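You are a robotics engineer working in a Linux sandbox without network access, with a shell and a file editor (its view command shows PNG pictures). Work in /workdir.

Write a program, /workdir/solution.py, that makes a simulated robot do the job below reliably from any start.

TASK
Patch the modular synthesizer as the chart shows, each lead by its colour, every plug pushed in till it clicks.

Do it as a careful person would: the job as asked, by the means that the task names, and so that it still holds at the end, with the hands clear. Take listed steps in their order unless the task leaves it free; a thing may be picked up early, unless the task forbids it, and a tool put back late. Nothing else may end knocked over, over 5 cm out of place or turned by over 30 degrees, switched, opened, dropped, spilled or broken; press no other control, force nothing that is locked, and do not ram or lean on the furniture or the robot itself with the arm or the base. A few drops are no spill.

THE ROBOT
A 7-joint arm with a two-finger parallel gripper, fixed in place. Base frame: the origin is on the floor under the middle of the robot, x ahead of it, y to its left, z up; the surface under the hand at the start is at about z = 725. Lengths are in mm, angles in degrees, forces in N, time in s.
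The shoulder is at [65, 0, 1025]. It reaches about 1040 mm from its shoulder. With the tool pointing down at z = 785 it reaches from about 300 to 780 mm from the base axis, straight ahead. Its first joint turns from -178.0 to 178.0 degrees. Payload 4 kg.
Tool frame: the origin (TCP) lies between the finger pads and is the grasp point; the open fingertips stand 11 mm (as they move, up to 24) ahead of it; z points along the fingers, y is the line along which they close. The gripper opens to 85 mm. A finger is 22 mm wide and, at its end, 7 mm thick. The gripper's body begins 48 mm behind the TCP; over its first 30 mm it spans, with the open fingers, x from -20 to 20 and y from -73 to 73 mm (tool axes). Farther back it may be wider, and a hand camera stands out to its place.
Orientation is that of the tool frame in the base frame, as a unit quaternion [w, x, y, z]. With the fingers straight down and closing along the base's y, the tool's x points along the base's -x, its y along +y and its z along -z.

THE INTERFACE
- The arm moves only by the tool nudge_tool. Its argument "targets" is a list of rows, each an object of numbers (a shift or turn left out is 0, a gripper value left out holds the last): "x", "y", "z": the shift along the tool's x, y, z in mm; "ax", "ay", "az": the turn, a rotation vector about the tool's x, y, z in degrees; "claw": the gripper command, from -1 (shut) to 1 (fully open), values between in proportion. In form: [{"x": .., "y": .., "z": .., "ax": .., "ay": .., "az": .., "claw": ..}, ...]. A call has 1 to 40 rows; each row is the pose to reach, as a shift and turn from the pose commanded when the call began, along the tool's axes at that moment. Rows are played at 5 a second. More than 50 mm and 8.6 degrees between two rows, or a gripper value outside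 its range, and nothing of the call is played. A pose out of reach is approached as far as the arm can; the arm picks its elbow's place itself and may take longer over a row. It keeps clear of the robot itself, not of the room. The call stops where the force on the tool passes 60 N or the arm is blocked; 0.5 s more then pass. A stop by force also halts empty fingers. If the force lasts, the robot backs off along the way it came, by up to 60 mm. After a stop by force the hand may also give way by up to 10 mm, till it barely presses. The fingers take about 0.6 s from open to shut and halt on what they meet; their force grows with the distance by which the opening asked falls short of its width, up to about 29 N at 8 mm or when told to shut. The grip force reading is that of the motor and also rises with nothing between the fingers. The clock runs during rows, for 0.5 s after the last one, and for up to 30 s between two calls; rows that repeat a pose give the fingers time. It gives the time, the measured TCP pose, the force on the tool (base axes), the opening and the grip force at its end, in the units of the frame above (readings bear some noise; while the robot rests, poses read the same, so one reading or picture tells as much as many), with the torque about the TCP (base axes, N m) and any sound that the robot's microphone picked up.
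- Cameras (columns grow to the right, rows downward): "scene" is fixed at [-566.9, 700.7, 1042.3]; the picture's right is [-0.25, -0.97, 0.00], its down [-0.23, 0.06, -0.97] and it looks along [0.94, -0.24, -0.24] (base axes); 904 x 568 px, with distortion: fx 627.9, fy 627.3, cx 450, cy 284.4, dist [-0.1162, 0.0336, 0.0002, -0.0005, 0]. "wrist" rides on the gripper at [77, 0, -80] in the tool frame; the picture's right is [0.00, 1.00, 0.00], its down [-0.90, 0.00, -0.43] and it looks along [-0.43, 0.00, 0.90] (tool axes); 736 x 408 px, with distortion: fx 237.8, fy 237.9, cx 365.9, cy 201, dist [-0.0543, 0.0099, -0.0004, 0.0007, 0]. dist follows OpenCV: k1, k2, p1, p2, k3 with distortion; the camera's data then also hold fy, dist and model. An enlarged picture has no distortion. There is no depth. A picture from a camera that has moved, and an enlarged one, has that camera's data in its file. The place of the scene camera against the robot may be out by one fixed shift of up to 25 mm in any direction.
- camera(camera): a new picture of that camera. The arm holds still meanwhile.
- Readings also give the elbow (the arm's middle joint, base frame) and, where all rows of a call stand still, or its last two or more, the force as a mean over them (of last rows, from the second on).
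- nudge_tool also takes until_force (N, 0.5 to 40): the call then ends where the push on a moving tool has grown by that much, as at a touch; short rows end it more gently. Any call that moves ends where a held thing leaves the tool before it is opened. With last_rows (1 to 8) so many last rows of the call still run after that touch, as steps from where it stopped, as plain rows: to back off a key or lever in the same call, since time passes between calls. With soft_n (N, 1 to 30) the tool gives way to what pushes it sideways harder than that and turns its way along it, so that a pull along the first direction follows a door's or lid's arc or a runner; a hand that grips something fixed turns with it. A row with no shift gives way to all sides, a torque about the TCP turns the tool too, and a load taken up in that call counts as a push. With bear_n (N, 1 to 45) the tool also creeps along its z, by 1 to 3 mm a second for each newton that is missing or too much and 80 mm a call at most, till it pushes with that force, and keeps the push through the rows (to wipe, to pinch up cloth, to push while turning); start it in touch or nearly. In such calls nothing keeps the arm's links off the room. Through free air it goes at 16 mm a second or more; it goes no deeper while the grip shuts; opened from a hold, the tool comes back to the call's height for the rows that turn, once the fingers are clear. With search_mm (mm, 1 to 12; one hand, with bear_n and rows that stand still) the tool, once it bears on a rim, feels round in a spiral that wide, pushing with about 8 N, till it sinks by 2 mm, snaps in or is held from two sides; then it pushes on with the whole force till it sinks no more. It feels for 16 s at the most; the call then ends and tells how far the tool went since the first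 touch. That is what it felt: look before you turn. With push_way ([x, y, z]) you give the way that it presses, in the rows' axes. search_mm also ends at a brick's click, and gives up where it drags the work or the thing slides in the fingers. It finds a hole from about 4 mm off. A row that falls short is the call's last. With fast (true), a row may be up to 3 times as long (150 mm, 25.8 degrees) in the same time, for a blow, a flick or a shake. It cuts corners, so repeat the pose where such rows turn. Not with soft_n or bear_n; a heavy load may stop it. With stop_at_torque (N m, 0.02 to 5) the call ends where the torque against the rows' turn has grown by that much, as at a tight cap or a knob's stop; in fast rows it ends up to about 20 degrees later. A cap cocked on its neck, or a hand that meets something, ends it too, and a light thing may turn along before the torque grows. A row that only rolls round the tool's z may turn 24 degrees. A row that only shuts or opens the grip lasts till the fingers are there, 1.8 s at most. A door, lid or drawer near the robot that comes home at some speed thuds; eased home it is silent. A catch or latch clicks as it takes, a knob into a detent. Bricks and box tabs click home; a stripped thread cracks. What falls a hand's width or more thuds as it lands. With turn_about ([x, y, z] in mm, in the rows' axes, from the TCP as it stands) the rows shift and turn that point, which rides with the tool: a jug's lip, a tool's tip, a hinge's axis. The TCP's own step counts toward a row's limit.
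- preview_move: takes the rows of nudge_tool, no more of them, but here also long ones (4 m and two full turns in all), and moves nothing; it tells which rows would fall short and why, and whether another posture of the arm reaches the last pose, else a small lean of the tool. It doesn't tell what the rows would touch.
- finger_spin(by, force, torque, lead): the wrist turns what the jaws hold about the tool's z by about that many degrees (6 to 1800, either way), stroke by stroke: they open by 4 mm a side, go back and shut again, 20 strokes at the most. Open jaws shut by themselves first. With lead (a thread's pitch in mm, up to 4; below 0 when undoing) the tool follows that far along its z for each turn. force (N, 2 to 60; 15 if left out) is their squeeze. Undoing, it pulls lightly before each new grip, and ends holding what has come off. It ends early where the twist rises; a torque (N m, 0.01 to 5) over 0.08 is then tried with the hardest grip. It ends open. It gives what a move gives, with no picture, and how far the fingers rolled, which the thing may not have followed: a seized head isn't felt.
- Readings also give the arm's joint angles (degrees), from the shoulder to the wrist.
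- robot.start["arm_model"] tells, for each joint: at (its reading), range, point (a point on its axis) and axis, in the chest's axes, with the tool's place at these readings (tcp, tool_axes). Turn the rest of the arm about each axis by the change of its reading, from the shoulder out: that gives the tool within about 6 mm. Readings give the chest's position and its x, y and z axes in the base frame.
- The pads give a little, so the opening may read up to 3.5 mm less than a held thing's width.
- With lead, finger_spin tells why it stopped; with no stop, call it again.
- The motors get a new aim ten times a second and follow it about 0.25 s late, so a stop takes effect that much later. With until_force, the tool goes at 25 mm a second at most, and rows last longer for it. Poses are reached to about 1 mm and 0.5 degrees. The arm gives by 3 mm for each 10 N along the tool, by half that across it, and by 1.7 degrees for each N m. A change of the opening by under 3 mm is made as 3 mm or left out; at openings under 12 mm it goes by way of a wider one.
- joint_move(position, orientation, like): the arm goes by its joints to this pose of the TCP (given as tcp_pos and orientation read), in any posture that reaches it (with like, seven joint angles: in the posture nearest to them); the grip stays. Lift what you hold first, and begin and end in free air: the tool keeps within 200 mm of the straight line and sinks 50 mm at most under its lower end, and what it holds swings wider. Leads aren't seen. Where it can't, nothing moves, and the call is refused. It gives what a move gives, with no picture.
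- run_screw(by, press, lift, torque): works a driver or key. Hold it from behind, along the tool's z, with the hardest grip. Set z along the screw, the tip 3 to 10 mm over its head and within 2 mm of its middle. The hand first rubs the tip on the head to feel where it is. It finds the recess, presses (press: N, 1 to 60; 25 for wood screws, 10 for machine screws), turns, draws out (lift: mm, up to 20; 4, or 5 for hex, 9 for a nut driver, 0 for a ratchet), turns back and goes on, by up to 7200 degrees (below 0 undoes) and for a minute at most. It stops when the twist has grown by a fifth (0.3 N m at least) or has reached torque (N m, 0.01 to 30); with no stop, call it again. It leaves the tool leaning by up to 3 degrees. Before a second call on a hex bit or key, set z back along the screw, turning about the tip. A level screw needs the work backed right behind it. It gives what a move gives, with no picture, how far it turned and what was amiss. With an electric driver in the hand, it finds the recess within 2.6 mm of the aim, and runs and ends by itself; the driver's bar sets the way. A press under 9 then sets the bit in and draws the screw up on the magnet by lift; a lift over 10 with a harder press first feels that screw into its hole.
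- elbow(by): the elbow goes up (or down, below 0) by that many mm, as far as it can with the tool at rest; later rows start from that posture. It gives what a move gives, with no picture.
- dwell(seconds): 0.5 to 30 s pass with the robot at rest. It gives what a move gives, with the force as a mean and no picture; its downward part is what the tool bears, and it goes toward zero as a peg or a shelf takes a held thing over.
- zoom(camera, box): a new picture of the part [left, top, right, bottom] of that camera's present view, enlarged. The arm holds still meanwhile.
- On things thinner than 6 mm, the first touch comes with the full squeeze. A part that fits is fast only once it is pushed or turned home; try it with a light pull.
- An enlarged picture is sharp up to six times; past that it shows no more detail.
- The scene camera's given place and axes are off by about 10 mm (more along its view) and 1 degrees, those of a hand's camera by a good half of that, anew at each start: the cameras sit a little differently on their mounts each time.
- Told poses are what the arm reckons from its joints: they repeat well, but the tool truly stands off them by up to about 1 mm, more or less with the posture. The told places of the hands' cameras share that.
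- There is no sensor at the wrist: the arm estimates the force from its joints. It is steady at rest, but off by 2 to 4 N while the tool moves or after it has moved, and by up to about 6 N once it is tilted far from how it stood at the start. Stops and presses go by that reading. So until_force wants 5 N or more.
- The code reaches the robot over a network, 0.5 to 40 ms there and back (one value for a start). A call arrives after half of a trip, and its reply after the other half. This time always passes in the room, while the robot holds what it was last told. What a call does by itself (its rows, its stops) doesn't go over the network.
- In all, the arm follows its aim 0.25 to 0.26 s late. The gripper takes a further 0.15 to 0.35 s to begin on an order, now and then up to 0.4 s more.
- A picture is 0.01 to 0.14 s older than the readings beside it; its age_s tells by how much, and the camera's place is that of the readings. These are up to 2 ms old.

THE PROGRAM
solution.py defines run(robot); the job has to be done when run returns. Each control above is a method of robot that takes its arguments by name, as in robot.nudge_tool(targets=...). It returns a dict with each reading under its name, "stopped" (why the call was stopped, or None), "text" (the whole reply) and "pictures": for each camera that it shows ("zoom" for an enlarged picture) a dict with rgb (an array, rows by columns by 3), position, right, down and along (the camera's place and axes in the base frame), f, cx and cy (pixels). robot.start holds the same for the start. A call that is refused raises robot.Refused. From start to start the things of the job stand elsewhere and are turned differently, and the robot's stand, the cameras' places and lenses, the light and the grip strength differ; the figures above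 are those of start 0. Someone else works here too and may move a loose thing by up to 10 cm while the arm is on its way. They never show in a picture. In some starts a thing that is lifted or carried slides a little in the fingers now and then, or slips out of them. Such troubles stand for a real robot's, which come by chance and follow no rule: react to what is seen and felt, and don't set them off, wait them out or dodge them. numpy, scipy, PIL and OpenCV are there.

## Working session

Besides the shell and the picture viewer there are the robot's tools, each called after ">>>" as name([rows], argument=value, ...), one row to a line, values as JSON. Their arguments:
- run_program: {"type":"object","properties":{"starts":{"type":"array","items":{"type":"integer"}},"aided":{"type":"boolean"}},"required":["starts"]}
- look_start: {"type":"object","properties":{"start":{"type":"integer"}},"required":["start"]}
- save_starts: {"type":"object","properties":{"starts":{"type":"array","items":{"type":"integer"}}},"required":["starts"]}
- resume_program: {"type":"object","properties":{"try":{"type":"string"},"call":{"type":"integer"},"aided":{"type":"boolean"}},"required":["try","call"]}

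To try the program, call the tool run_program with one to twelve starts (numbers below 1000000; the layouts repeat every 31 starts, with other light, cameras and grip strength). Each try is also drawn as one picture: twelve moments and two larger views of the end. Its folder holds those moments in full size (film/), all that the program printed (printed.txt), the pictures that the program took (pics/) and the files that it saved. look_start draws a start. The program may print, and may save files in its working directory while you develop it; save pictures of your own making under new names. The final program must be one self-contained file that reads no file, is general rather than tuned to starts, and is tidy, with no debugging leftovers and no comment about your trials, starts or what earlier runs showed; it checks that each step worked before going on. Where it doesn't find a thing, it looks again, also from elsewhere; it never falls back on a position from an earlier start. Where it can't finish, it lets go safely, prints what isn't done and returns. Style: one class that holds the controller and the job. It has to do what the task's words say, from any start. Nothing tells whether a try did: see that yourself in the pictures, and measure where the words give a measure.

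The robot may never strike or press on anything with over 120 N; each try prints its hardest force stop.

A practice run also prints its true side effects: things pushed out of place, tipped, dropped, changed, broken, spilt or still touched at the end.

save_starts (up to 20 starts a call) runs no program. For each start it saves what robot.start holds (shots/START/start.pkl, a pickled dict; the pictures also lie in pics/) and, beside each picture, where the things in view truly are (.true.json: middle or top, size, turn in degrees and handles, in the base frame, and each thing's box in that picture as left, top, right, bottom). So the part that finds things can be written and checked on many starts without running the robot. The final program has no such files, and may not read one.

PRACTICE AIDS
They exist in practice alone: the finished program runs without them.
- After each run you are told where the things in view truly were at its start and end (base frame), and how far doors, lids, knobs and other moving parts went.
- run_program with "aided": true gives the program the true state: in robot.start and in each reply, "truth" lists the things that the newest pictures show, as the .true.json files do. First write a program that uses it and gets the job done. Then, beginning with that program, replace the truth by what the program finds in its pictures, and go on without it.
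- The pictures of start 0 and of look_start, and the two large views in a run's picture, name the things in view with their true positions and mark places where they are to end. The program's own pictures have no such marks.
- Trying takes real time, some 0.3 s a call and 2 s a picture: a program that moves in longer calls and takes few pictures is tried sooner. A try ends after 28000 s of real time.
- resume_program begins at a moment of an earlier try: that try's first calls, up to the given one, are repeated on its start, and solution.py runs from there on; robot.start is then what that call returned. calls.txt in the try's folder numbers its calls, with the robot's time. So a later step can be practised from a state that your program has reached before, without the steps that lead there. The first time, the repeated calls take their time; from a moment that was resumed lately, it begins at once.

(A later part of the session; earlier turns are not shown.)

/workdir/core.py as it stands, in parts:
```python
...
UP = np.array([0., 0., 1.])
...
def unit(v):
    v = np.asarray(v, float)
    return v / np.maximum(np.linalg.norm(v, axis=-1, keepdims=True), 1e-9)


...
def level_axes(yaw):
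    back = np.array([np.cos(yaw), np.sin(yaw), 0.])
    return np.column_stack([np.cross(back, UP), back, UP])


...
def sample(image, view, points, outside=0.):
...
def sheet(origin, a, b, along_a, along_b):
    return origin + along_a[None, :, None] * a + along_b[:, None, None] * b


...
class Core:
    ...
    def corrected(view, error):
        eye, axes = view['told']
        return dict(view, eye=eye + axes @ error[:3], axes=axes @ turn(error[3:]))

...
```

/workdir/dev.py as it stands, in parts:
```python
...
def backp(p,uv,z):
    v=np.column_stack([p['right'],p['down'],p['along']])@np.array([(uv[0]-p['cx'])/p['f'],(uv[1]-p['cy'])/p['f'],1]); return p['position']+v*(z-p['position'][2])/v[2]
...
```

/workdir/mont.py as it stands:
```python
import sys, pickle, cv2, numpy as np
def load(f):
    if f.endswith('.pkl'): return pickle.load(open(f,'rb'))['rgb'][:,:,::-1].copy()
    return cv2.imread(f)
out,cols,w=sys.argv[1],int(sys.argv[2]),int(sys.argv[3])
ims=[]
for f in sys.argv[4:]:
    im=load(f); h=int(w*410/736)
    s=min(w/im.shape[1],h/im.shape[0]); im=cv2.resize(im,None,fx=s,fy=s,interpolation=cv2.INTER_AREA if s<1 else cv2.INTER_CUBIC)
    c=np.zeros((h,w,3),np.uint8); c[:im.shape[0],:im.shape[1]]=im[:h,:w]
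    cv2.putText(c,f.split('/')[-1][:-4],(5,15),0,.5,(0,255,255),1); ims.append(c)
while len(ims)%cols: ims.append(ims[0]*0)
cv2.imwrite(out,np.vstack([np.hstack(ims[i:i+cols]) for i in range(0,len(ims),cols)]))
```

>>> run_program(starts=[0,2,11,12,17,19])

```text
start 0: the program ran to its end; ended at 33 s after 41 calls; force stops 0; side effects: none; picture: runs/010_start0/film.png
truly, at the start (base frame, mm): patch lead middle [-40.0, 581.0, 728.0]; patch plug middle [54.0, 517.0, 731.0], turned 174.0 degrees; patch plug middle [70.0, 552.0, 731.0], turned -129.0 degrees; patch lead middle [136.0, 780.0, 728.0]; patch plug middle [180.0, 676.0, 731.0], turned 51.0 degrees; patch plug middle [212.0, 696.0, 731.0], turned 85.0 degrees; patch lead middle [288.0, 158.0, 728.0]; patch plug middle [221.0, 249.0, 731.0], turned 176.0 degrees; patch plug middle [255.0, 266.0, 731.0], turned -177.0 degrees; patch lead middle [-111.0, 497.0, 724.0]; patch plug middle [-5.0, 458.0, 731.0], turned -100.0 degrees; patch plug middle [1.0, 495.0, 731.0], turned -100.0 degrees; patch lead middle [527.0, 227.0, 728.0]; patch lead middle [54.0, 694.0, 728.0]; patch plug middle [106.0, 594.0, 731.0], turned 58.0 degrees; patch plug middle [136.0, 616.0, 731.0], turned 58.0 degrees
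truly, at the end (base frame, mm): patch lead middle [-40.0, 581.0, 728.0]; patch plug middle [54.0, 517.0, 731.0], turned 174.0 degrees; patch plug middle [70.0, 552.0, 731.0], turned -129.0 degrees; patch lead middle [136.0, 780.0, 728.0]; patch plug middle [180.0, 676.0, 731.0], turned 51.0 degrees; patch plug middle [212.0, 696.0, 731.0], turned 85.0 degrees; patch lead middle [288.0, 158.0, 728.0]; patch plug middle [221.0, 249.0, 731.0], turned 176.0 degrees; patch plug middle [255.0, 266.0, 731.0], turned -177.0 degrees; patch lead middle [-111.0, 497.0, 724.0]; patch plug middle [-5.0, 458.0, 731.0], turned -100.0 degrees; patch plug middle [1.0, 495.0, 731.0], turned -100.0 degrees; patch lead middle [527.0, 227.0, 728.0]; patch plug middle [462.0, 320.0, 731.0], turned 58.0 degrees; patch plug middle [496.0, 336.0, 731.0], turned 50.0 degrees; patch lead middle [54.0, 694.0, 728.0]
real 64.63670563697815 [ 0.8  3.6 -0.3] [260.1 408.2 781.1]

start 2: the program ran to its end; ended at 38 s after 41 calls; force stops 0; side effects: none; picture: runs/010_start2/film.png
truly, at the start (base frame, mm): patch lead middle [370.0, 327.0, 728.0]; patch plug middle [341.0, 218.0, 731.0], turned 90.0 degrees; patch plug middle [379.0, 214.0, 731.0], turned 159.0 degrees; patch lead middle [602.0, 381.0, 728.0]; patch plug middle [553.0, 279.0, 731.0], turned 2.0 degrees; patch plug middle [590.0, 269.0, 731.0], turned 36.0 degrees; patch lead middle [423.0, -327.0, 728.0]; patch plug middle [410.0, -215.0, 731.0], turned 147.0 degrees; patch plug middle [448.0, -217.0, 731.0], turned 153.0 degrees; patch lead middle [306.0, 245.0, 728.0]; patch plug middle [264.0, 140.0, 731.0], turned 143.0 degrees; patch plug middle [301.0, 132.0, 731.0], turned 154.0 degrees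; patch lead middle [511.0, -323.0, 728.0]; patch plug middle [499.0, -210.0, 731.0], turned 29.0 degrees; patch plug middle [537.0, -212.0, 731.0], turned 20.0 degrees; patch lead middle [447.0, 338.0, 728.0]
truly, at the end (base frame, mm): patch lead middle [370.0, 327.0, 728.0]; patch plug middle [341.0, 218.0, 731.0], turned 90.0 degrees; patch plug middle [379.0, 214.0, 731.0], turned 159.0 degrees; patch lead middle [602.0, 381.0, 728.0]; patch plug middle [553.0, 279.0, 731.0], turned 2.0 degrees; patch plug middle [590.0, 269.0, 731.0], turned 36.0 degrees; patch lead middle [423.0, -327.0, 728.0]; patch plug middle [410.0, -215.0, 731.0], turned 147.0 degrees; patch plug middle [448.0, -217.0, 731.0], turned 153.0 degrees; patch lead middle [306.0, 245.0, 728.0]; patch plug middle [264.0, 140.0, 731.0], turned 143.0 degrees; patch plug middle [301.0, 132.0, 731.0], turned 154.0 degrees; patch lead middle [511.0, -323.0, 728.0]; patch plug middle [499.0, -210.0, 731.0], turned 29.0 degrees; patch plug middle [537.0, -212.0, 731.0], turned 20.0 degrees; patch lead middle [447.0, 338.0, 728.0]
real 69.83527946472168 [-3.4 -5.2  6.1] [416.8   4.1 780.9]

start 11: the program ran to its end; ended at 38 s after 42 calls; force stops 0; side effects: none; picture: runs/010_start11/film.png
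truly, at the start (base frame, mm): patch lead middle [576.0, 398.0, 728.0]; patch plug middle [548.0, 288.0, 731.0], turned 104.0 degrees; patch plug middle [586.0, 285.0, 731.0], turned 161.0 degrees; patch lead middle [771.0, 407.0, 728.0]; patch plug middle [753.0, 295.0, 731.0], turned 19.0 degrees; patch plug middle [791.0, 296.0, 731.0], turned 52.0 degrees; patch lead middle [630.0, -271.0, 728.0]; patch plug middle [597.0, -162.0, 731.0], turned 157.0 degrees; patch plug middle [635.0, -158.0, 731.0], turned 163.0 degrees; patch lead middle [484.0, 289.0, 728.0]; patch plug middle [478.0, 176.0, 731.0], turned 162.0 degrees; patch plug middle [516.0, 180.0, 731.0], turned 173.0 degrees; patch lead middle [740.0, -294.0, 728.0]; patch lead middle [673.0, 434.0, 728.0]; patch plug middle [648.0, 323.0, 731.0], turned 18.0 degrees; patch plug middle [686.0, 321.0, 731.0], turned 14.0 degrees
truly, at the end (base frame, mm): patch lead middle [576.0, 398.0, 728.0]; patch plug middle [548.0, 288.0, 731.0], turned 104.0 degrees; patch plug middle [586.0, 285.0, 731.0], turned 161.0 degrees; patch lead middle [771.0, 407.0, 728.0]; patch plug middle [753.0, 295.0, 731.0], turned 19.0 degrees; patch plug middle [791.0, 296.0, 731.0], turned 52.0 degrees; patch lead middle [630.0, -271.0, 728.0]; patch plug middle [597.0, -162.0, 731.0], turned 157.0 degrees; patch plug middle [635.0, -158.0, 731.0], turned 163.0 degrees; patch lead middle [484.0, 289.0, 728.0]; patch plug middle [478.0, 176.0, 731.0], turned 162.0 degrees; patch plug middle [516.0, 180.0, 731.0], turned 173.0 degrees; patch lead middle [740.0, -294.0, 728.0]; patch plug middle [728.0, -181.0, 731.0], turned 29.0 degrees; patch plug middle [766.0, -183.0, 731.0], turned 20.0 degrees; patch lead middle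 [673.0, 434.0, 728.0]
real 61.69812059402466 [ 0.2 -3.2  3.4] [646.   58.5 780.9]

start 12: the program ran to its end; ended at 41 s after 42 calls; force stops 0; side effects: none; picture: runs/010_start12/film.png
truly, at the start (base frame, mm): patch lead middle [641.0, -77.0, 729.0]; patch plug middle [543.0, -133.0, 731.0], turned 130.0 degrees; patch plug middle [567.0, -163.0, 731.0], turned 130.0 degrees; patch lead middle [757.0, -235.0, 728.0]; patch plug middle [702.0, -333.0, 731.0], turned -1.0 degrees; patch plug middle [738.0, -346.0, 731.0], turned 32.0 degrees; patch lead middle [146.0, -563.0, 728.0]; patch plug middle [215.0, -473.0, 731.0], turned 124.0 degrees; patch plug middle [241.0, -501.0, 731.0], turned 107.0 degrees; patch lead middle [492.0, -50.0, 728.0]; patch plug middle [423.0, -140.0, 731.0], turned 128.0 degrees; patch plug middle [456.0, -157.0, 731.0], turned 139.0 degrees; patch lead middle [238.0, -650.0, 728.0]; patch plug middle [346.0, -615.0, 731.0], turned -38.0 degrees; patch lead middle [694.0, -87.0, 728.0]; patch plug middle [630.0, -180.0, 731.0], turned 9.0 degrees
truly, at the end (base frame, mm): patch lead middle [641.0, -77.0, 729.0]; patch plug middle [543.0, -133.0, 731.0], turned 130.0 degrees; patch plug middle [567.0, -163.0, 731.0], turned 130.0 degrees; patch lead middle [757.0, -235.0, 728.0]; patch plug middle [702.0, -333.0, 731.0], turned -1.0 degrees; patch plug middle [738.0, -346.0, 731.0], turned 32.0 degrees; patch lead middle [146.0, -563.0, 728.0]; patch plug middle [215.0, -473.0, 731.0], turned 124.0 degrees; patch plug middle [241.0, -501.0, 731.0], turned 107.0 degrees; patch lead middle [492.0, -50.0, 728.0]; patch plug middle [423.0, -140.0, 731.0], turned 128.0 degrees; patch plug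 middle [456.0, -157.0, 731.0], turned 139.0 degrees; patch lead middle [238.0, -650.0, 728.0]; patch plug middle [328.0, -581.0, 731.0], turned -30.0 degrees; patch plug middle [346.0, -615.0, 731.0], turned -38.0 degrees; patch lead middle [694.0, -87.0, 728.0]
real 74.19773864746094 [ -4.    1.3 -17.4] [ 440.1 -357.7  780.2]

start 17: the program ran to its end; ended at 38 s after 42 calls; force stops 0; side effects: none; picture: runs/010_start17/film.png
truly, at the start (base frame, mm): patch lead middle [96.0, 558.0, 728.0]; patch plug middle [198.0, 511.0, 731.0], turned 100.0 degrees; patch plug middle [208.0, 547.0, 731.0], turned -113.0 degrees; patch lead middle [239.0, 771.0, 728.0]; patch plug middle [288.0, 669.0, 731.0], turned 54.0 degrees; patch plug middle [319.0, 691.0, 731.0], turned 87.0 degrees; patch lead middle [644.0, 139.0, 728.0]; patch plug middle [565.0, 220.0, 731.0], turned -175.0 degrees; patch plug middle [596.0, 242.0, 731.0], turned -169.0 degrees; patch lead middle [161.0, 531.0, 732.0]; patch plug middle [174.0, 420.0, 731.0], turned 18.0 degrees; patch plug middle [210.0, 430.0, 731.0], turned 16.0 degrees; patch lead middle [677.0, 238.0, 728.0]; patch plug middle [596.0, 317.0, 731.0], turned 68.0 degrees; patch plug middle [627.0, 339.0, 731.0], turned 60.0 degrees; patch lead middle [233.0, 547.0, 728.0]
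truly, at the end (base frame, mm): patch lead middle [96.0, 558.0, 728.0]; patch plug middle [198.0, 511.0, 731.0], turned 100.0 degrees; patch plug middle [208.0, 547.0, 731.0], turned -113.0 degrees; patch lead middle [239.0, 771.0, 728.0]; patch plug middle [288.0, 669.0, 731.0], turned 54.0 degrees; patch plug middle [319.0, 691.0, 731.0], turned 87.0 degrees; patch lead middle [644.0, 139.0, 728.0]; patch plug middle [565.0, 220.0, 731.0], turned -175.0 degrees; patch plug middle [596.0, 242.0, 731.0], turned -169.0 degrees; patch lead middle [161.0, 531.0, 732.0]; patch plug middle [174.0, 420.0, 731.0], turned 18.0 degrees; patch plug middle [210.0, 430.0, 731.0], turned 16.0 degrees; patch lead middle [677.0, 238.0, 728.0]; patch plug middle [596.0, 317.0, 731.0], turned 68.0 degrees; patch plug middle [627.0, 339.0, 731.0], turned 60.0 degrees; patch lead middle [233.0, 547.0, 728.0]
real 71.35300612449646 [-1.  -2.7 -6.6] [440.3 472.7 780.3]

start 19: the program ran to its end; ended at 53 s after 43 calls; force stops 0; side effects: none; picture: runs/010_start19/film.png
truly, at the start (base frame, mm): patch lead middle [601.0, -128.0, 728.0]; patch plug middle [526.0, -213.0, 731.0], turned 77.0 degrees; patch plug middle [558.0, -233.0, 731.0], turned 134.0 degrees; patch lead middle [743.0, -259.0, 728.0]; patch plug middle [652.0, -327.0, 731.0], turned -25.0 degrees; patch plug middle [679.0, -353.0, 731.0], turned 8.0 degrees; patch lead middle [127.0, -618.0, 729.0]; patch plug middle [227.0, -560.0, 731.0], turned -67.0 degrees; patch plug middle [238.0, -602.0, 731.0], turned -71.0 degrees; patch lead middle [566.0, -49.0, 728.0]; patch plug middle [482.0, -124.0, 731.0], turned 117.0 degrees; patch plug middle [512.0, -148.0, 731.0], turned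 128.0 degrees; patch lead middle [248.0, -704.0, 728.0]; patch plug middle [330.0, -626.0, 731.0], turned -24.0 degrees; patch plug middle [351.0, -658.0, 731.0], turned -32.0 degrees; patch lead middle [688.0, -208.0, 728.0]
truly, at the end (base frame, mm): patch lead middle [601.0, -128.0, 728.0]; patch plug middle [526.0, -213.0, 731.0], turned 77.0 degrees; patch plug middle [558.0, -233.0, 731.0], turned 134.0 degrees; patch lead middle [743.0, -259.0, 728.0]; patch plug middle [652.0, -327.0, 731.0], turned -25.0 degrees; patch plug middle [679.0, -353.0, 731.0], turned 8.0 degrees; patch lead middle [127.0, -618.0, 729.0]; patch plug middle [227.0, -560.0, 731.0], turned -67.0 degrees; patch plug middle [238.0, -602.0, 731.0], turned -71.0 degrees; patch lead middle [566.0, -49.0, 728.0]; patch plug middle [482.0, -124.0, 731.0], turned 117.0 degrees; patch plug middle [512.0, -148.0, 731.0], turned 128.0 degrees; patch lead middle [248.0, -704.0, 728.0]; patch plug middle [330.0, -626.0, 731.0], turned -24.0 degrees; patch plug middle [351.0, -658.0, 731.0], turned -32.0 degrees; patch lead middle [688.0, -208.0, 728.0]
real 70.83241486549377 [ 1.9 -0.9  1. ] [ 423.3 -415.8  780.7]
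```

```bash
cd /workdir && cut -c1-260 runs/010_start0/log.txt | head -24; grep -h -A3 "jump\|refused" runs/010_start*/log.txt | grep "jump\|refused\|stopped" | cut -c1-200; cat > t.py <<'EOF'
from core import *
import pickle
ims=[]
for s in (0,2,11,12,17,19):
    d=pickle.load(open(f'runs/010_start{s}/survey.pkl','rb')); L=level_axes(d['yaw']); o=d['origin']-UP*56
    us=np.arange(-650,650,1.5); vs=np.arange(400,-330,-1.5); g=sheet(o,L[:,0],L[:,1],us,vs)
    V=[Core.corrected(v,d['mount']) for v in d['views']]
    a=sample(V[4].get('rgb'),V[4],g); b=sample(V[8]['rgb'],V[8],g); im=np.where((us<0)[None,:,None],a,b)[:,:,::-1].copy()
    for u in range(-600,601,100): cv2.line(im,(int((u+650)/1.5),0),(int((u+650)/1.5),600),(0,255,255) if u==0 else (90,160,160),1)
    for v in range(-300,401,100): cv2.line(im,(0,int((400-v)/1.5)),(900,int((400-v)/1.5)),(0,255,255) if v==0 else (90,160,160),1)
    cv2.putText(im,f"{s} robot {((np.array([60,0,0])-o)@L)[:2].round()}",(10,25),0,.7,(0,255,255),2); ims.append(im)
cv2.imwrite('v/m.jpg',np.vstack([np.hstack(ims[i:i+2]) for i in (0,2,4)]))
EOF
python3 t.py
```

```text
[0, -110, 340] [0, -1, 0] room 39.0 [ 34.  26. -41.  92.  15.  73. 148.] every row is in reach ['stopped', 'text', 'every row is in reach', 'pictures']
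   True [ 0.4  0.6 -0.1] [ 45.1  24.  -23.5  91.7   7.6  71.8 156.1] None
0.21602339 [255. 409. 781.] 46.0
[0, -90, 290] [0, -1, 0] room 46.0 [ 44.  28. -30.  96.  14.  62. 148.] every row is in reach ['stopped', 'text', 'every row is in reach', 'pictures']
   True [-0.2  0.3  0.1] [ 50.   27.2 -21.4  95.4  10.   61.4 151.7] None
       17 0.13 [257.9 405.3 781. ] 47.67 [ 0.   0.2 -1.6] [ 0.08 -0.57 -0.23]
[-110, -60, 280] [-1, -0.7, 0] room 58.0 [73. 26. -0. 95.  6. 60. 97.] every row is in reach ['stopped', 'text', 'every row is in reach', 'pictures']
   True [ 0.3  0.  -0.1] [68.1 26.4 -6.4 94.8  8.8 60.  94.2] None
       16 0.09 [260.  408.2 780.8] 47.76 [ 0.3  3.2 -0.2] [ 0.03 -0.57 -0.32]
[-60, -10, 300] [-1, 0, 0] room 69.0 [ 57.  22.  -0. 103. -14.  49.  90.] every row is in reach ['stopped', 'text', 'every row is in reach', 'pictures']
   True [0.  0.9 0.1] [ 52.5  22.3  -5.6 103.  -11.5  48.6  88.2] None
       13 0.1 [260.1 408.3 781.1] 47.6 [ 0.7  3.5 -0.4] [ 0.05 -0.66 -0.2 ]
[-20, -160, 250] [0, -1, 0] room 65.0 [ 79.  15.  -0. 119.  21.  38. 134.] every row is in reach ['stopped', 'text', 'every row is in reach', 'pictures']
   True [-0.5  0.2  0. ] [ 64.8  15.8 -16.6 118.2  28.6  39.7 126.9] None
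       17 0.1 [260.1 408.2 781. ] 47.57 [ 0.7  3.5 -0.2] [ 0.06 -0.66 -0.16]
[110, -60, 280] [1, -1.5, 0] room 46.0 [ 73.  32.  36.  94. 149. -71.  55.] every row is in reach ['stopped', 'text', 'every row is in reach', 'pictures']
   True [0.4 0.7 0.2] [ 10.3  48.4 -71.6  92.3  33.7  71.4 175.4] None
       16 0.11 [260.1 408.2 781.1] 47.52 [ 0.8  3.6 -0.3] [ 0.08 -0.67 -0.12]
[0, -90, 300] [0, -1, 0] room 63.0 [ 52.  11. -21. 113.  25.  36. 138.] every row is in reach ['stopped', 'text', 'every row is in reach', 'pictures']
   True [0.  0.2 0.2] [ 23.2  20.3 -59.4 111.   45.7  43.9 119.9] None
[-100, -90, 330] [0, -1, 0] room 43.0 [ 92.  28.  -0.  86.  33.  74. 129.] every row is in reach ['stopped', 'text', 'every row is in reach', 'pictures']
   True [ 0.1  0.2 -0.1] [ 66.4  34.1 -41.5  84.5  51.   86.7 115.3] None
[-240, -100, 330] [0, -1, 0] room 33.0 [ 87.  41.  -0.  62.  -6.  84. 142.] every row is in reach ['stopped', 'text', 'every row is in reach', 'pictures']
   True [-0.2  0.4  0. ] [ 65.6  49.8 -50.5  61.2  27.6  88.2 119.7] None
jump True 
[0, -90, 300] [0, -1, 0] room 56.0 [ 29.  30.  37.  89. 148. -44.  29.] every row is in reach ['stopped', 'text', 'every row is in reach', 'pictures']
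jump True 
[-60, -10, 300] [-1, 0, 0] room 61.0 [-50.  31.  -0.  88. -14.  58.  98.] every row is in reach ['stopped', 'text', 'every row is in reach', 'pictures']
jump True 
[0, -90, 300] [0, -1, 0] room 55.0 [ 78.  34.  43.  86. 148. -45.  18.] every row is in reach ['stopped', 'text', 'every row is in reach', 'pictures']
refused it found no way there; nothing moved
[230, -100, 330] [0, -1, 0] room 19.0 [ 41.  54.  35.  42. 157. -99.  28.] every row is in reach ['stopped', 'text', 'every row is in reach', 'pictures']
[190, -100, 330] [0, -1, 0] room 20.0 [ 46.  53.  36.  46. 157. -97.  25.] every row is in reach ['stopped', 'text', 'every row is in reach', 'pictures']
jump True 
[-20, -160, 250] [0, -1, 0] room 57.0 [-86.  32. -58. 108.  48.  47. 147.] every row is in reach ['stopped', 'text', 'every row is in reach', 'pictures']
jump True 
[0, -90, 300] [0, -1, 0] room 56.0 [-29.  25.  33.  96. 148. -42.  39.] every row is in reach ['stopped', 'text', 'every row is in reach', 'pictures']
```

View /workdir/v/m.jpg

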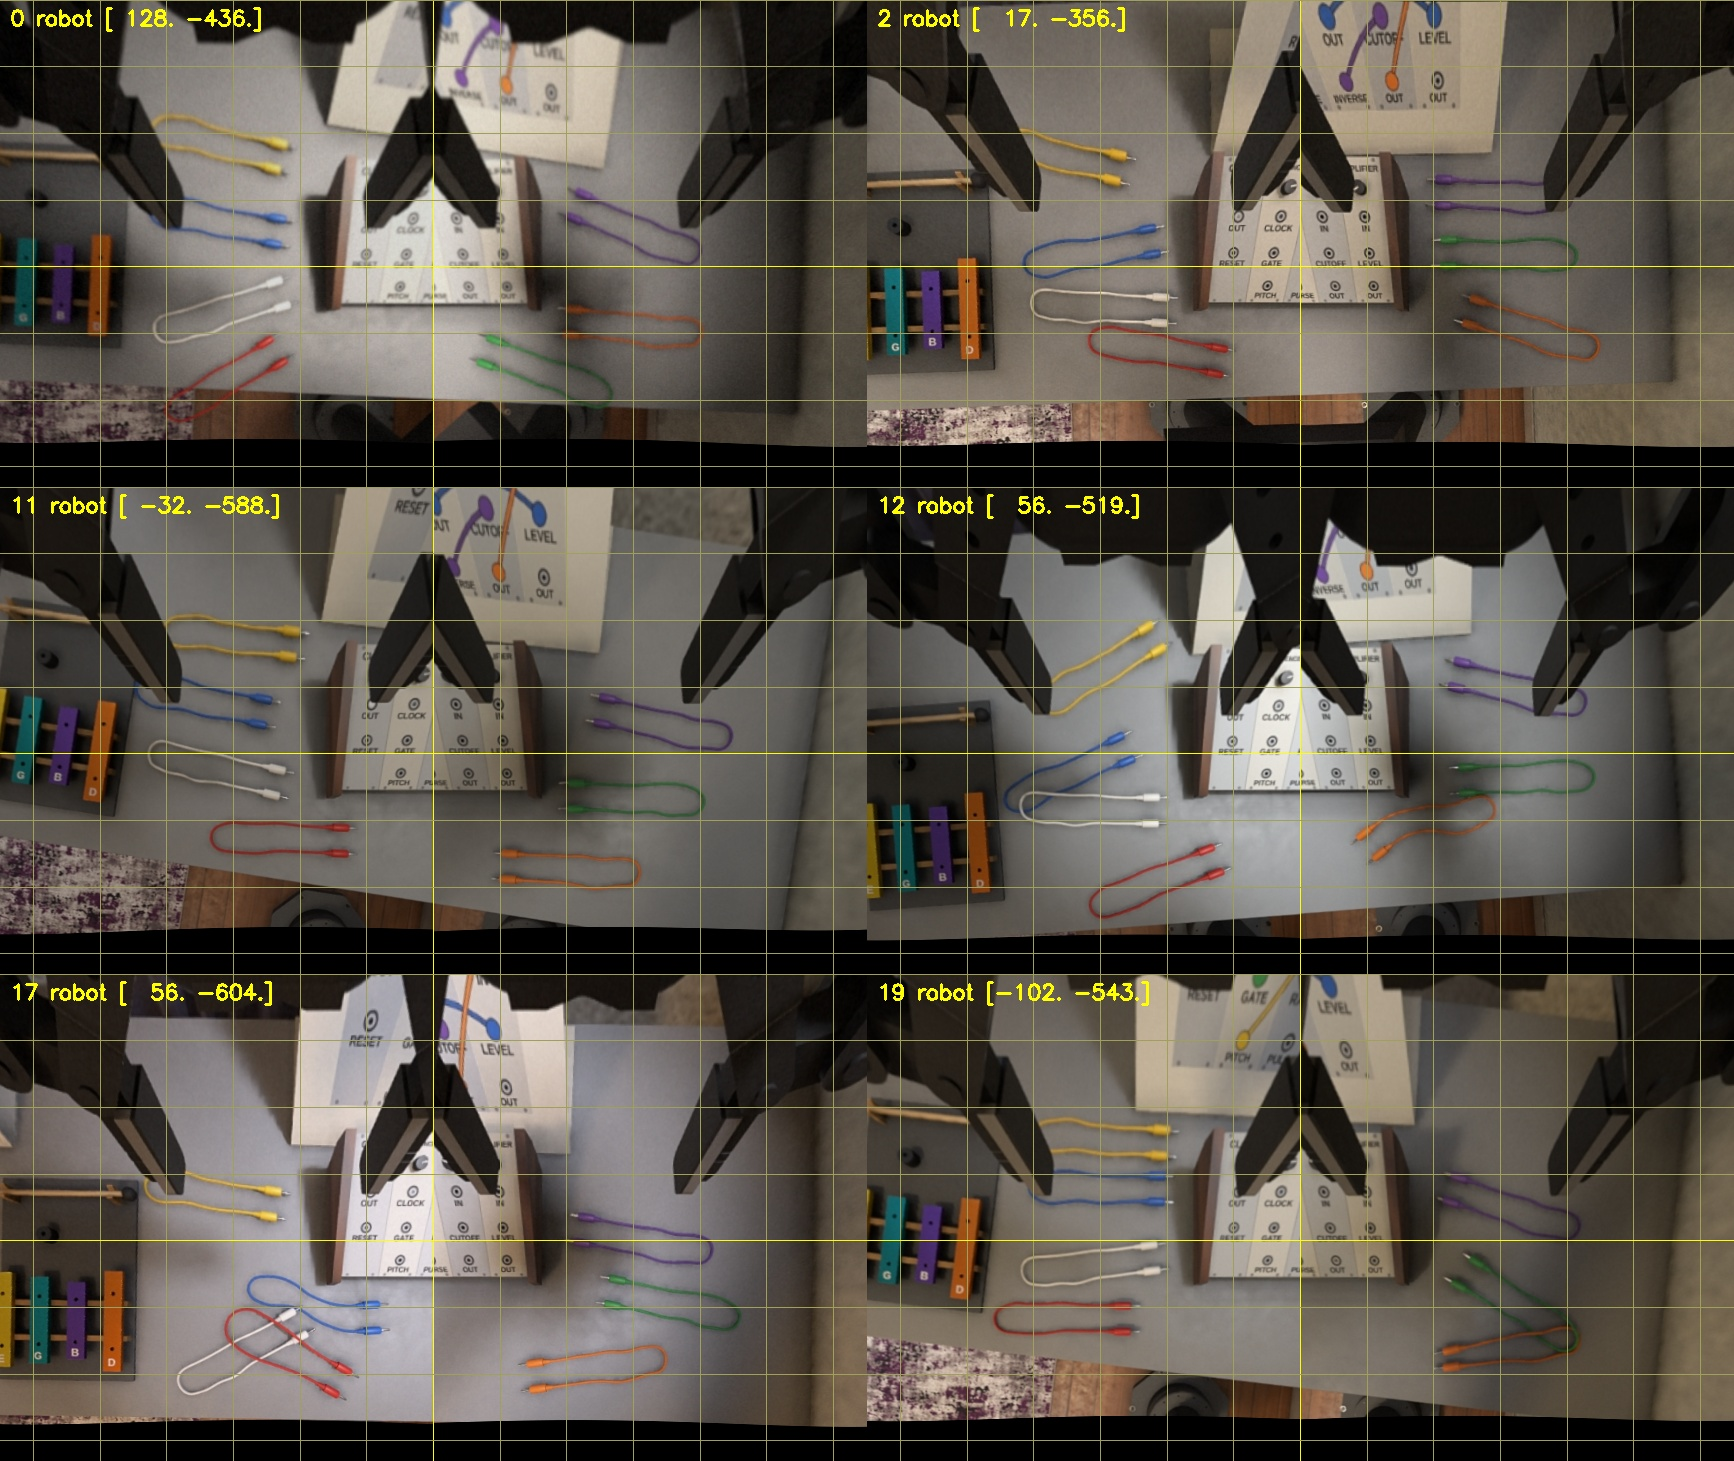

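```bash
cd /workdir && cat > t.py <<'EOF'
from core import *
import pickle
ims=[];ch=[]
for s in (0,2,11,12,17,19):
    d=pickle.load(open(f'runs/010_start{s}/survey.pkl','rb'))
    V=[Core.corrected(v,d['mount']) for v in d['views']]
    cv2.imwrite(f'v/a{s}.png',V[5]['rgb'][:,:,::-1]); cv2.imwrite(f'v/b{s}.png',V[2]['rgb'][:,:,::-1])
EOF
python3 t.py; python3 mont.py v/m.jpg 3 620 v/a{0,2,11,12,17,19}.png v/b{0,12,17}.png
```

```text
(no output)
```

View /workdir/v/m.jpg

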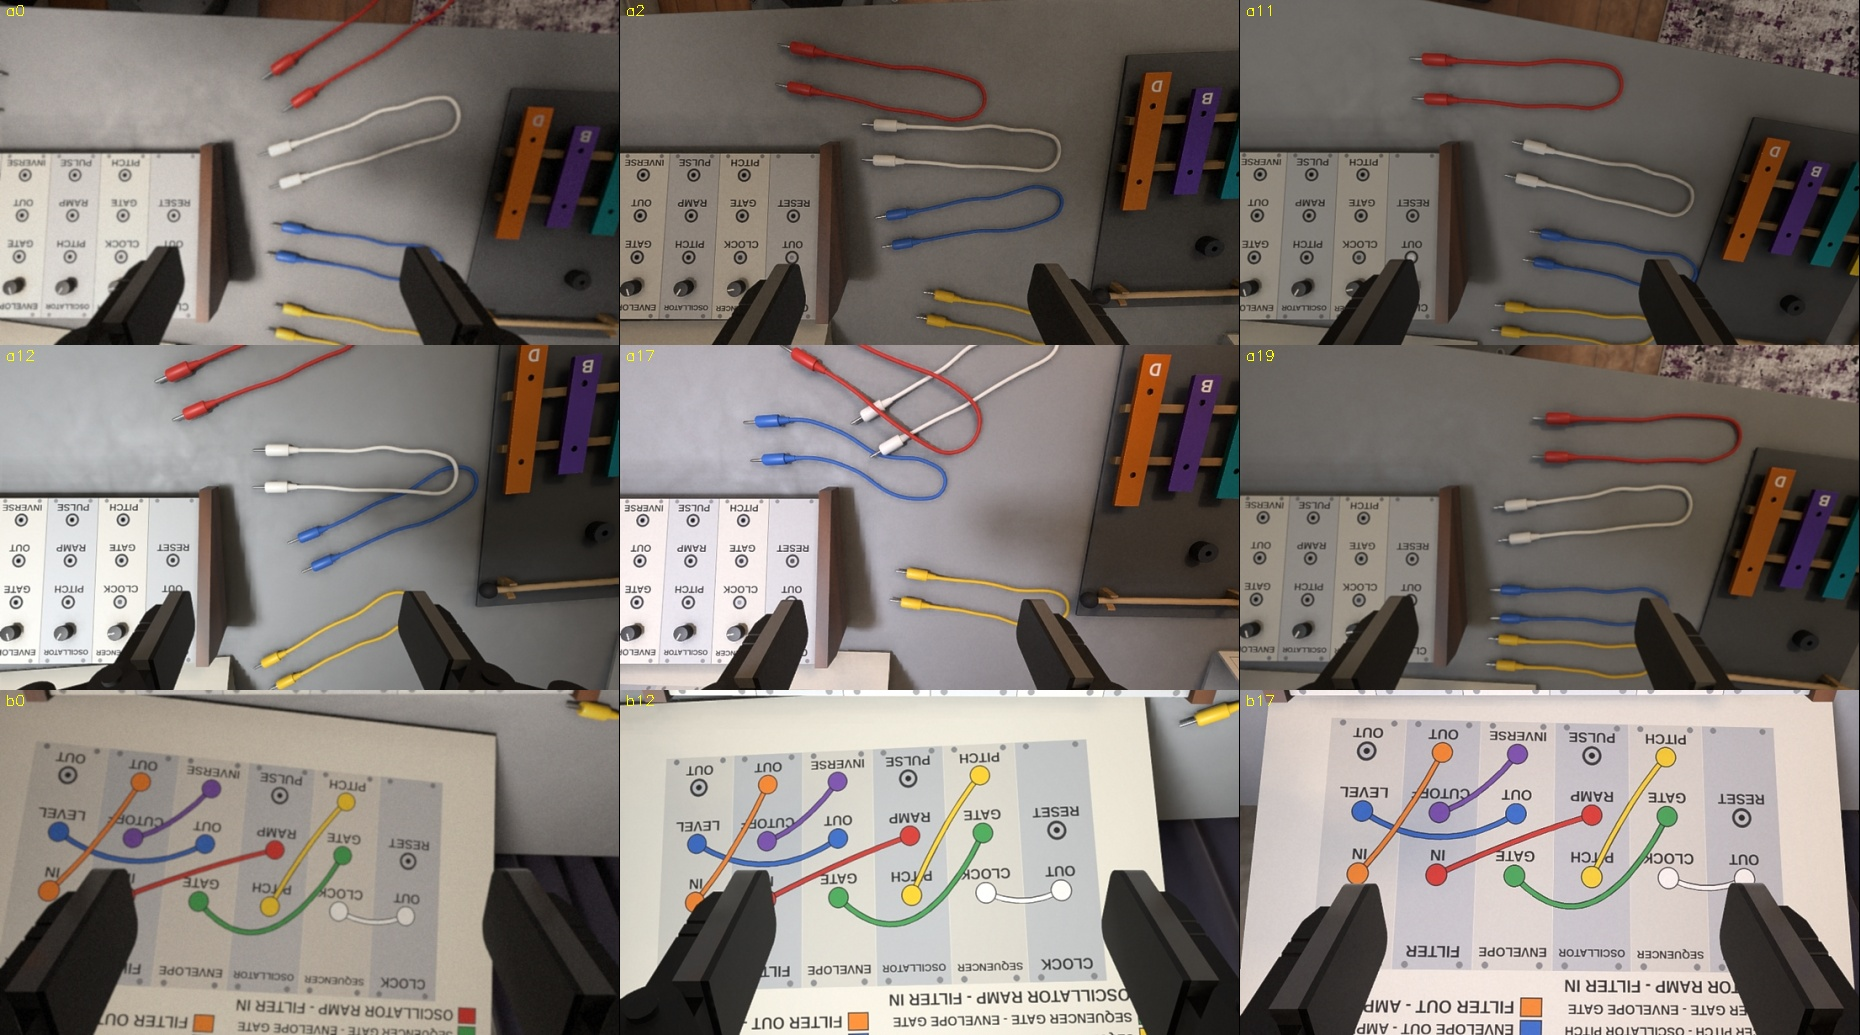

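```bash
cd /workdir && cat > t.py <<'EOF'
from core import *
import pickle, json
def balance(rgb):
    s=rgb[::6,::6].reshape(-1,3).astype(np.float32)+1
    lum=s.mean(1); s=s[(lum>50)&(s.max(1)<250)]; c=s/s.mean(1,keepdims=True); w=np.ones(3)
    for tol in (.25,.12,.06): 
        k=np.abs(c/w-1).max(1)<tol
        if k.sum()>50: w=np.median(c[k],0)
    return w
out=[]
for s in range(31):
    d=pickle.load(open(f'shots/{s}/start.pkl','rb')); rgb=d['pictures']['wrist']['rgb']; w=balance(rgb)
    hsv=cv2.cvtColor((rgb/w/255).astype(np.float32),cv2.COLOR_RGB2HSV); row=[]
    for t in json.load(open(f'shots/{s}/pics/000_wrist.true.json'))['things']:
        if t['name']=='patch plug' and 'box' in t:
            l,tp,r,b=t['box']; p=hsv[tp:b+1,l:r+1].reshape(-1,3); p=p[p[:,2]>.12]
            if len(p)<20: continue
            p=p[np.argsort(-p[:,1]*p[:,2])[:25]]; p[:,0]=(p[:,0]+30)%360-30; out.append(np.median(p,0))
    print(s,w.round(2),end='; ')
out=np.array(out); out=out[out[:,1]>.25]
for lo,hi in ((-30,12),(12,34),(34,70),(70,170),(170,245),(245,330)):
    k=out[(out[:,0]>=lo)&(out[:,0]<hi)]; print('\n',len(k),np.percentile(k,[0,10,50,90,100],axis=0).T.round(2).tolist())
EOF
python3 t.py
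```

```text
0 [1.04 1.   0.97]; 1 [1.07 1.   0.92]; 2 [1.08 1.   0.92]; 3 [1.2  0.99 0.82]; 4 [1.11 1.03 0.87]; 5 [1.07 1.   0.93]; 6 [1.09 1.01 0.9 ]; 7 [0.99 1.   1.01]; 8 [1.06 1.01 0.93]; 9 [1.12 1.02 0.86]; 10 [1.04 1.01 0.95]; 11 [1.05 1.   0.94]; 12 [1.02 1.   0.98]; 13 [1.06 0.99 0.95]; 14 [1.16 1.01 0.84]; 15 [1.1  1.   0.89]; 16 [1.07 1.03 0.9 ]; 17 [1.02 0.98 1.  ]; 18 [1.   1.   1.01]; 19 [1.07 1.   0.92]; 20 [1.08 1.   0.92]; 21 [1.12 1.02 0.86]; 22 [1.04 1.   0.96]; 23 [1.04 1.01 0.95]; 24 [1.09 1.   0.91]; 25 [1.03 1.   0.97]; 26 [1.08 1.   0.92]; 27 [1.13 1.   0.87]; 28 [1.02 1.   0.98]; 29 [1.04 1.02 0.94]; 30 [1.09 1.03 0.88]; 
 46 [[-0.17, 2.2, 3.07, 3.78, 4.9], [0.52, 0.55, 0.65, 0.7, 0.74], [0.46, 0.54, 0.74, 0.88, 0.97]]

 1 [[23.85, 23.85, 23.85, 23.85, 23.85], [0.51, 0.51, 0.51, 0.51, 0.51], [0.74, 0.74, 0.74, 0.74, 0.74]]

 42 [[43.73, 44.88, 46.63, 49.64, 52.27], [0.39, 0.59, 0.67, 0.76, 0.77], [0.54, 0.63, 0.8, 0.94, 0.95]]

 56 [[124.6, 126.96, 130.57, 136.24, 152.46], [0.33, 0.4, 0.44, 0.51, 0.53], [0.37, 0.42, 0.59, 0.74, 0.87]]

 9 [[218.75, 218.78, 220.06, 221.89, 222.07], [0.45, 0.5, 0.56, 0.61, 0.61], [0.59, 0.61, 0.78, 0.88, 0.89]]

 48 [[248.51, 259.77, 263.94, 268.85, 270.47], [0.34, 0.38, 0.44, 0.48, 0.5], [0.42, 0.48, 0.6, 0.78, 0.98]]
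```

```bash
cd /workdir && cat > t.py <<'EOF'
from core import *
import pickle
p=pickle.load(open('runs/004_start1/a4.pkl','rb'))
v=dict(p,eye=p['position'],axes=np.c_[p['right'],p['down'],p['along']]); v=Core.corrected(dict(v,told=(v['eye'],v['axes'])),np.r_[-.2,3.6,-6.5,np.radians([.87,.24,-.38])])
from dev import backp
q=dict(p,position=v['eye'],right=v['axes'][:,0],down=v['axes'][:,1],along=v['axes'][:,2])
A,E=backp(q,(180,152),731),backp(q,(423,50),731); d=unit(A-E); print(np.linalg.norm(A-E),(A+E)/2)
ray=unit((A+E)/2-v['eye']); n=unit(np.cross(d,ray)); print('cos',ray@d)
ss=np.arange(-4,62,.05); ts=np.arange(-9,9,.05); im=sample(p['rgb'],v,sheet(A,-d,n,ss,ts))[:,:,::-1].copy()
hsv=cv2.cvtColor(im,cv2.COLOR_BGR2HSV); w=(hsv[...,1]>100).sum(0)*.05
print([(s,round(w[int((s+4)/.05)],1)) for s in np.r_[np.arange(13,18,.5),20,25,30,np.arange(34,40,.5),42,44,46,47,48,49,50,55].tolist()])
for s in range(0,60,2): cv2.line(im,(int((s+4)/.05),0),(int((s+4)/.05),30 if s%10 else 60),(255,255,0),1)
cv2.imwrite('v/m.jpg',im)
EOF
python3 t.py | sed 's/np.float64//g'
```

```text
48.5664845016799 [431.99276402 189.76654611 731.        ]
cos 0.1207338311578877
[(13.0, (3.3)), (13.5, (8.4)), (14.0, (9.4)), (14.5, (10.2)), (15.0, (11.0)), (15.5, (11.7)), (16.0, (12.0)), (16.5, (12.0)), (17.0, (12.0)), (17.5, (12.0)), (20.0, (12.0)), (25.0, (12.0)), (30.0, (12.1)), (34.0, (12.0)), (34.5, (12.0)), (35.0, (12.1)), (35.5, (12.0)), (36.0, (12.0)), (36.5, (12.0)), (37.0, (12.0)), (37.5, (11.7)), (38.0, (10.3)), (38.5, (8.8)), (39.0, (8.5)), (39.5, (8.4)), (42.0, (7.2)), (44.0, (6.8)), (46.0, (6.3)), (47.0, (6.1)), (48.0, (5.8)), (49.0, (4.4)), (50.0, (4.3)), (55.0, (4.2))]
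```

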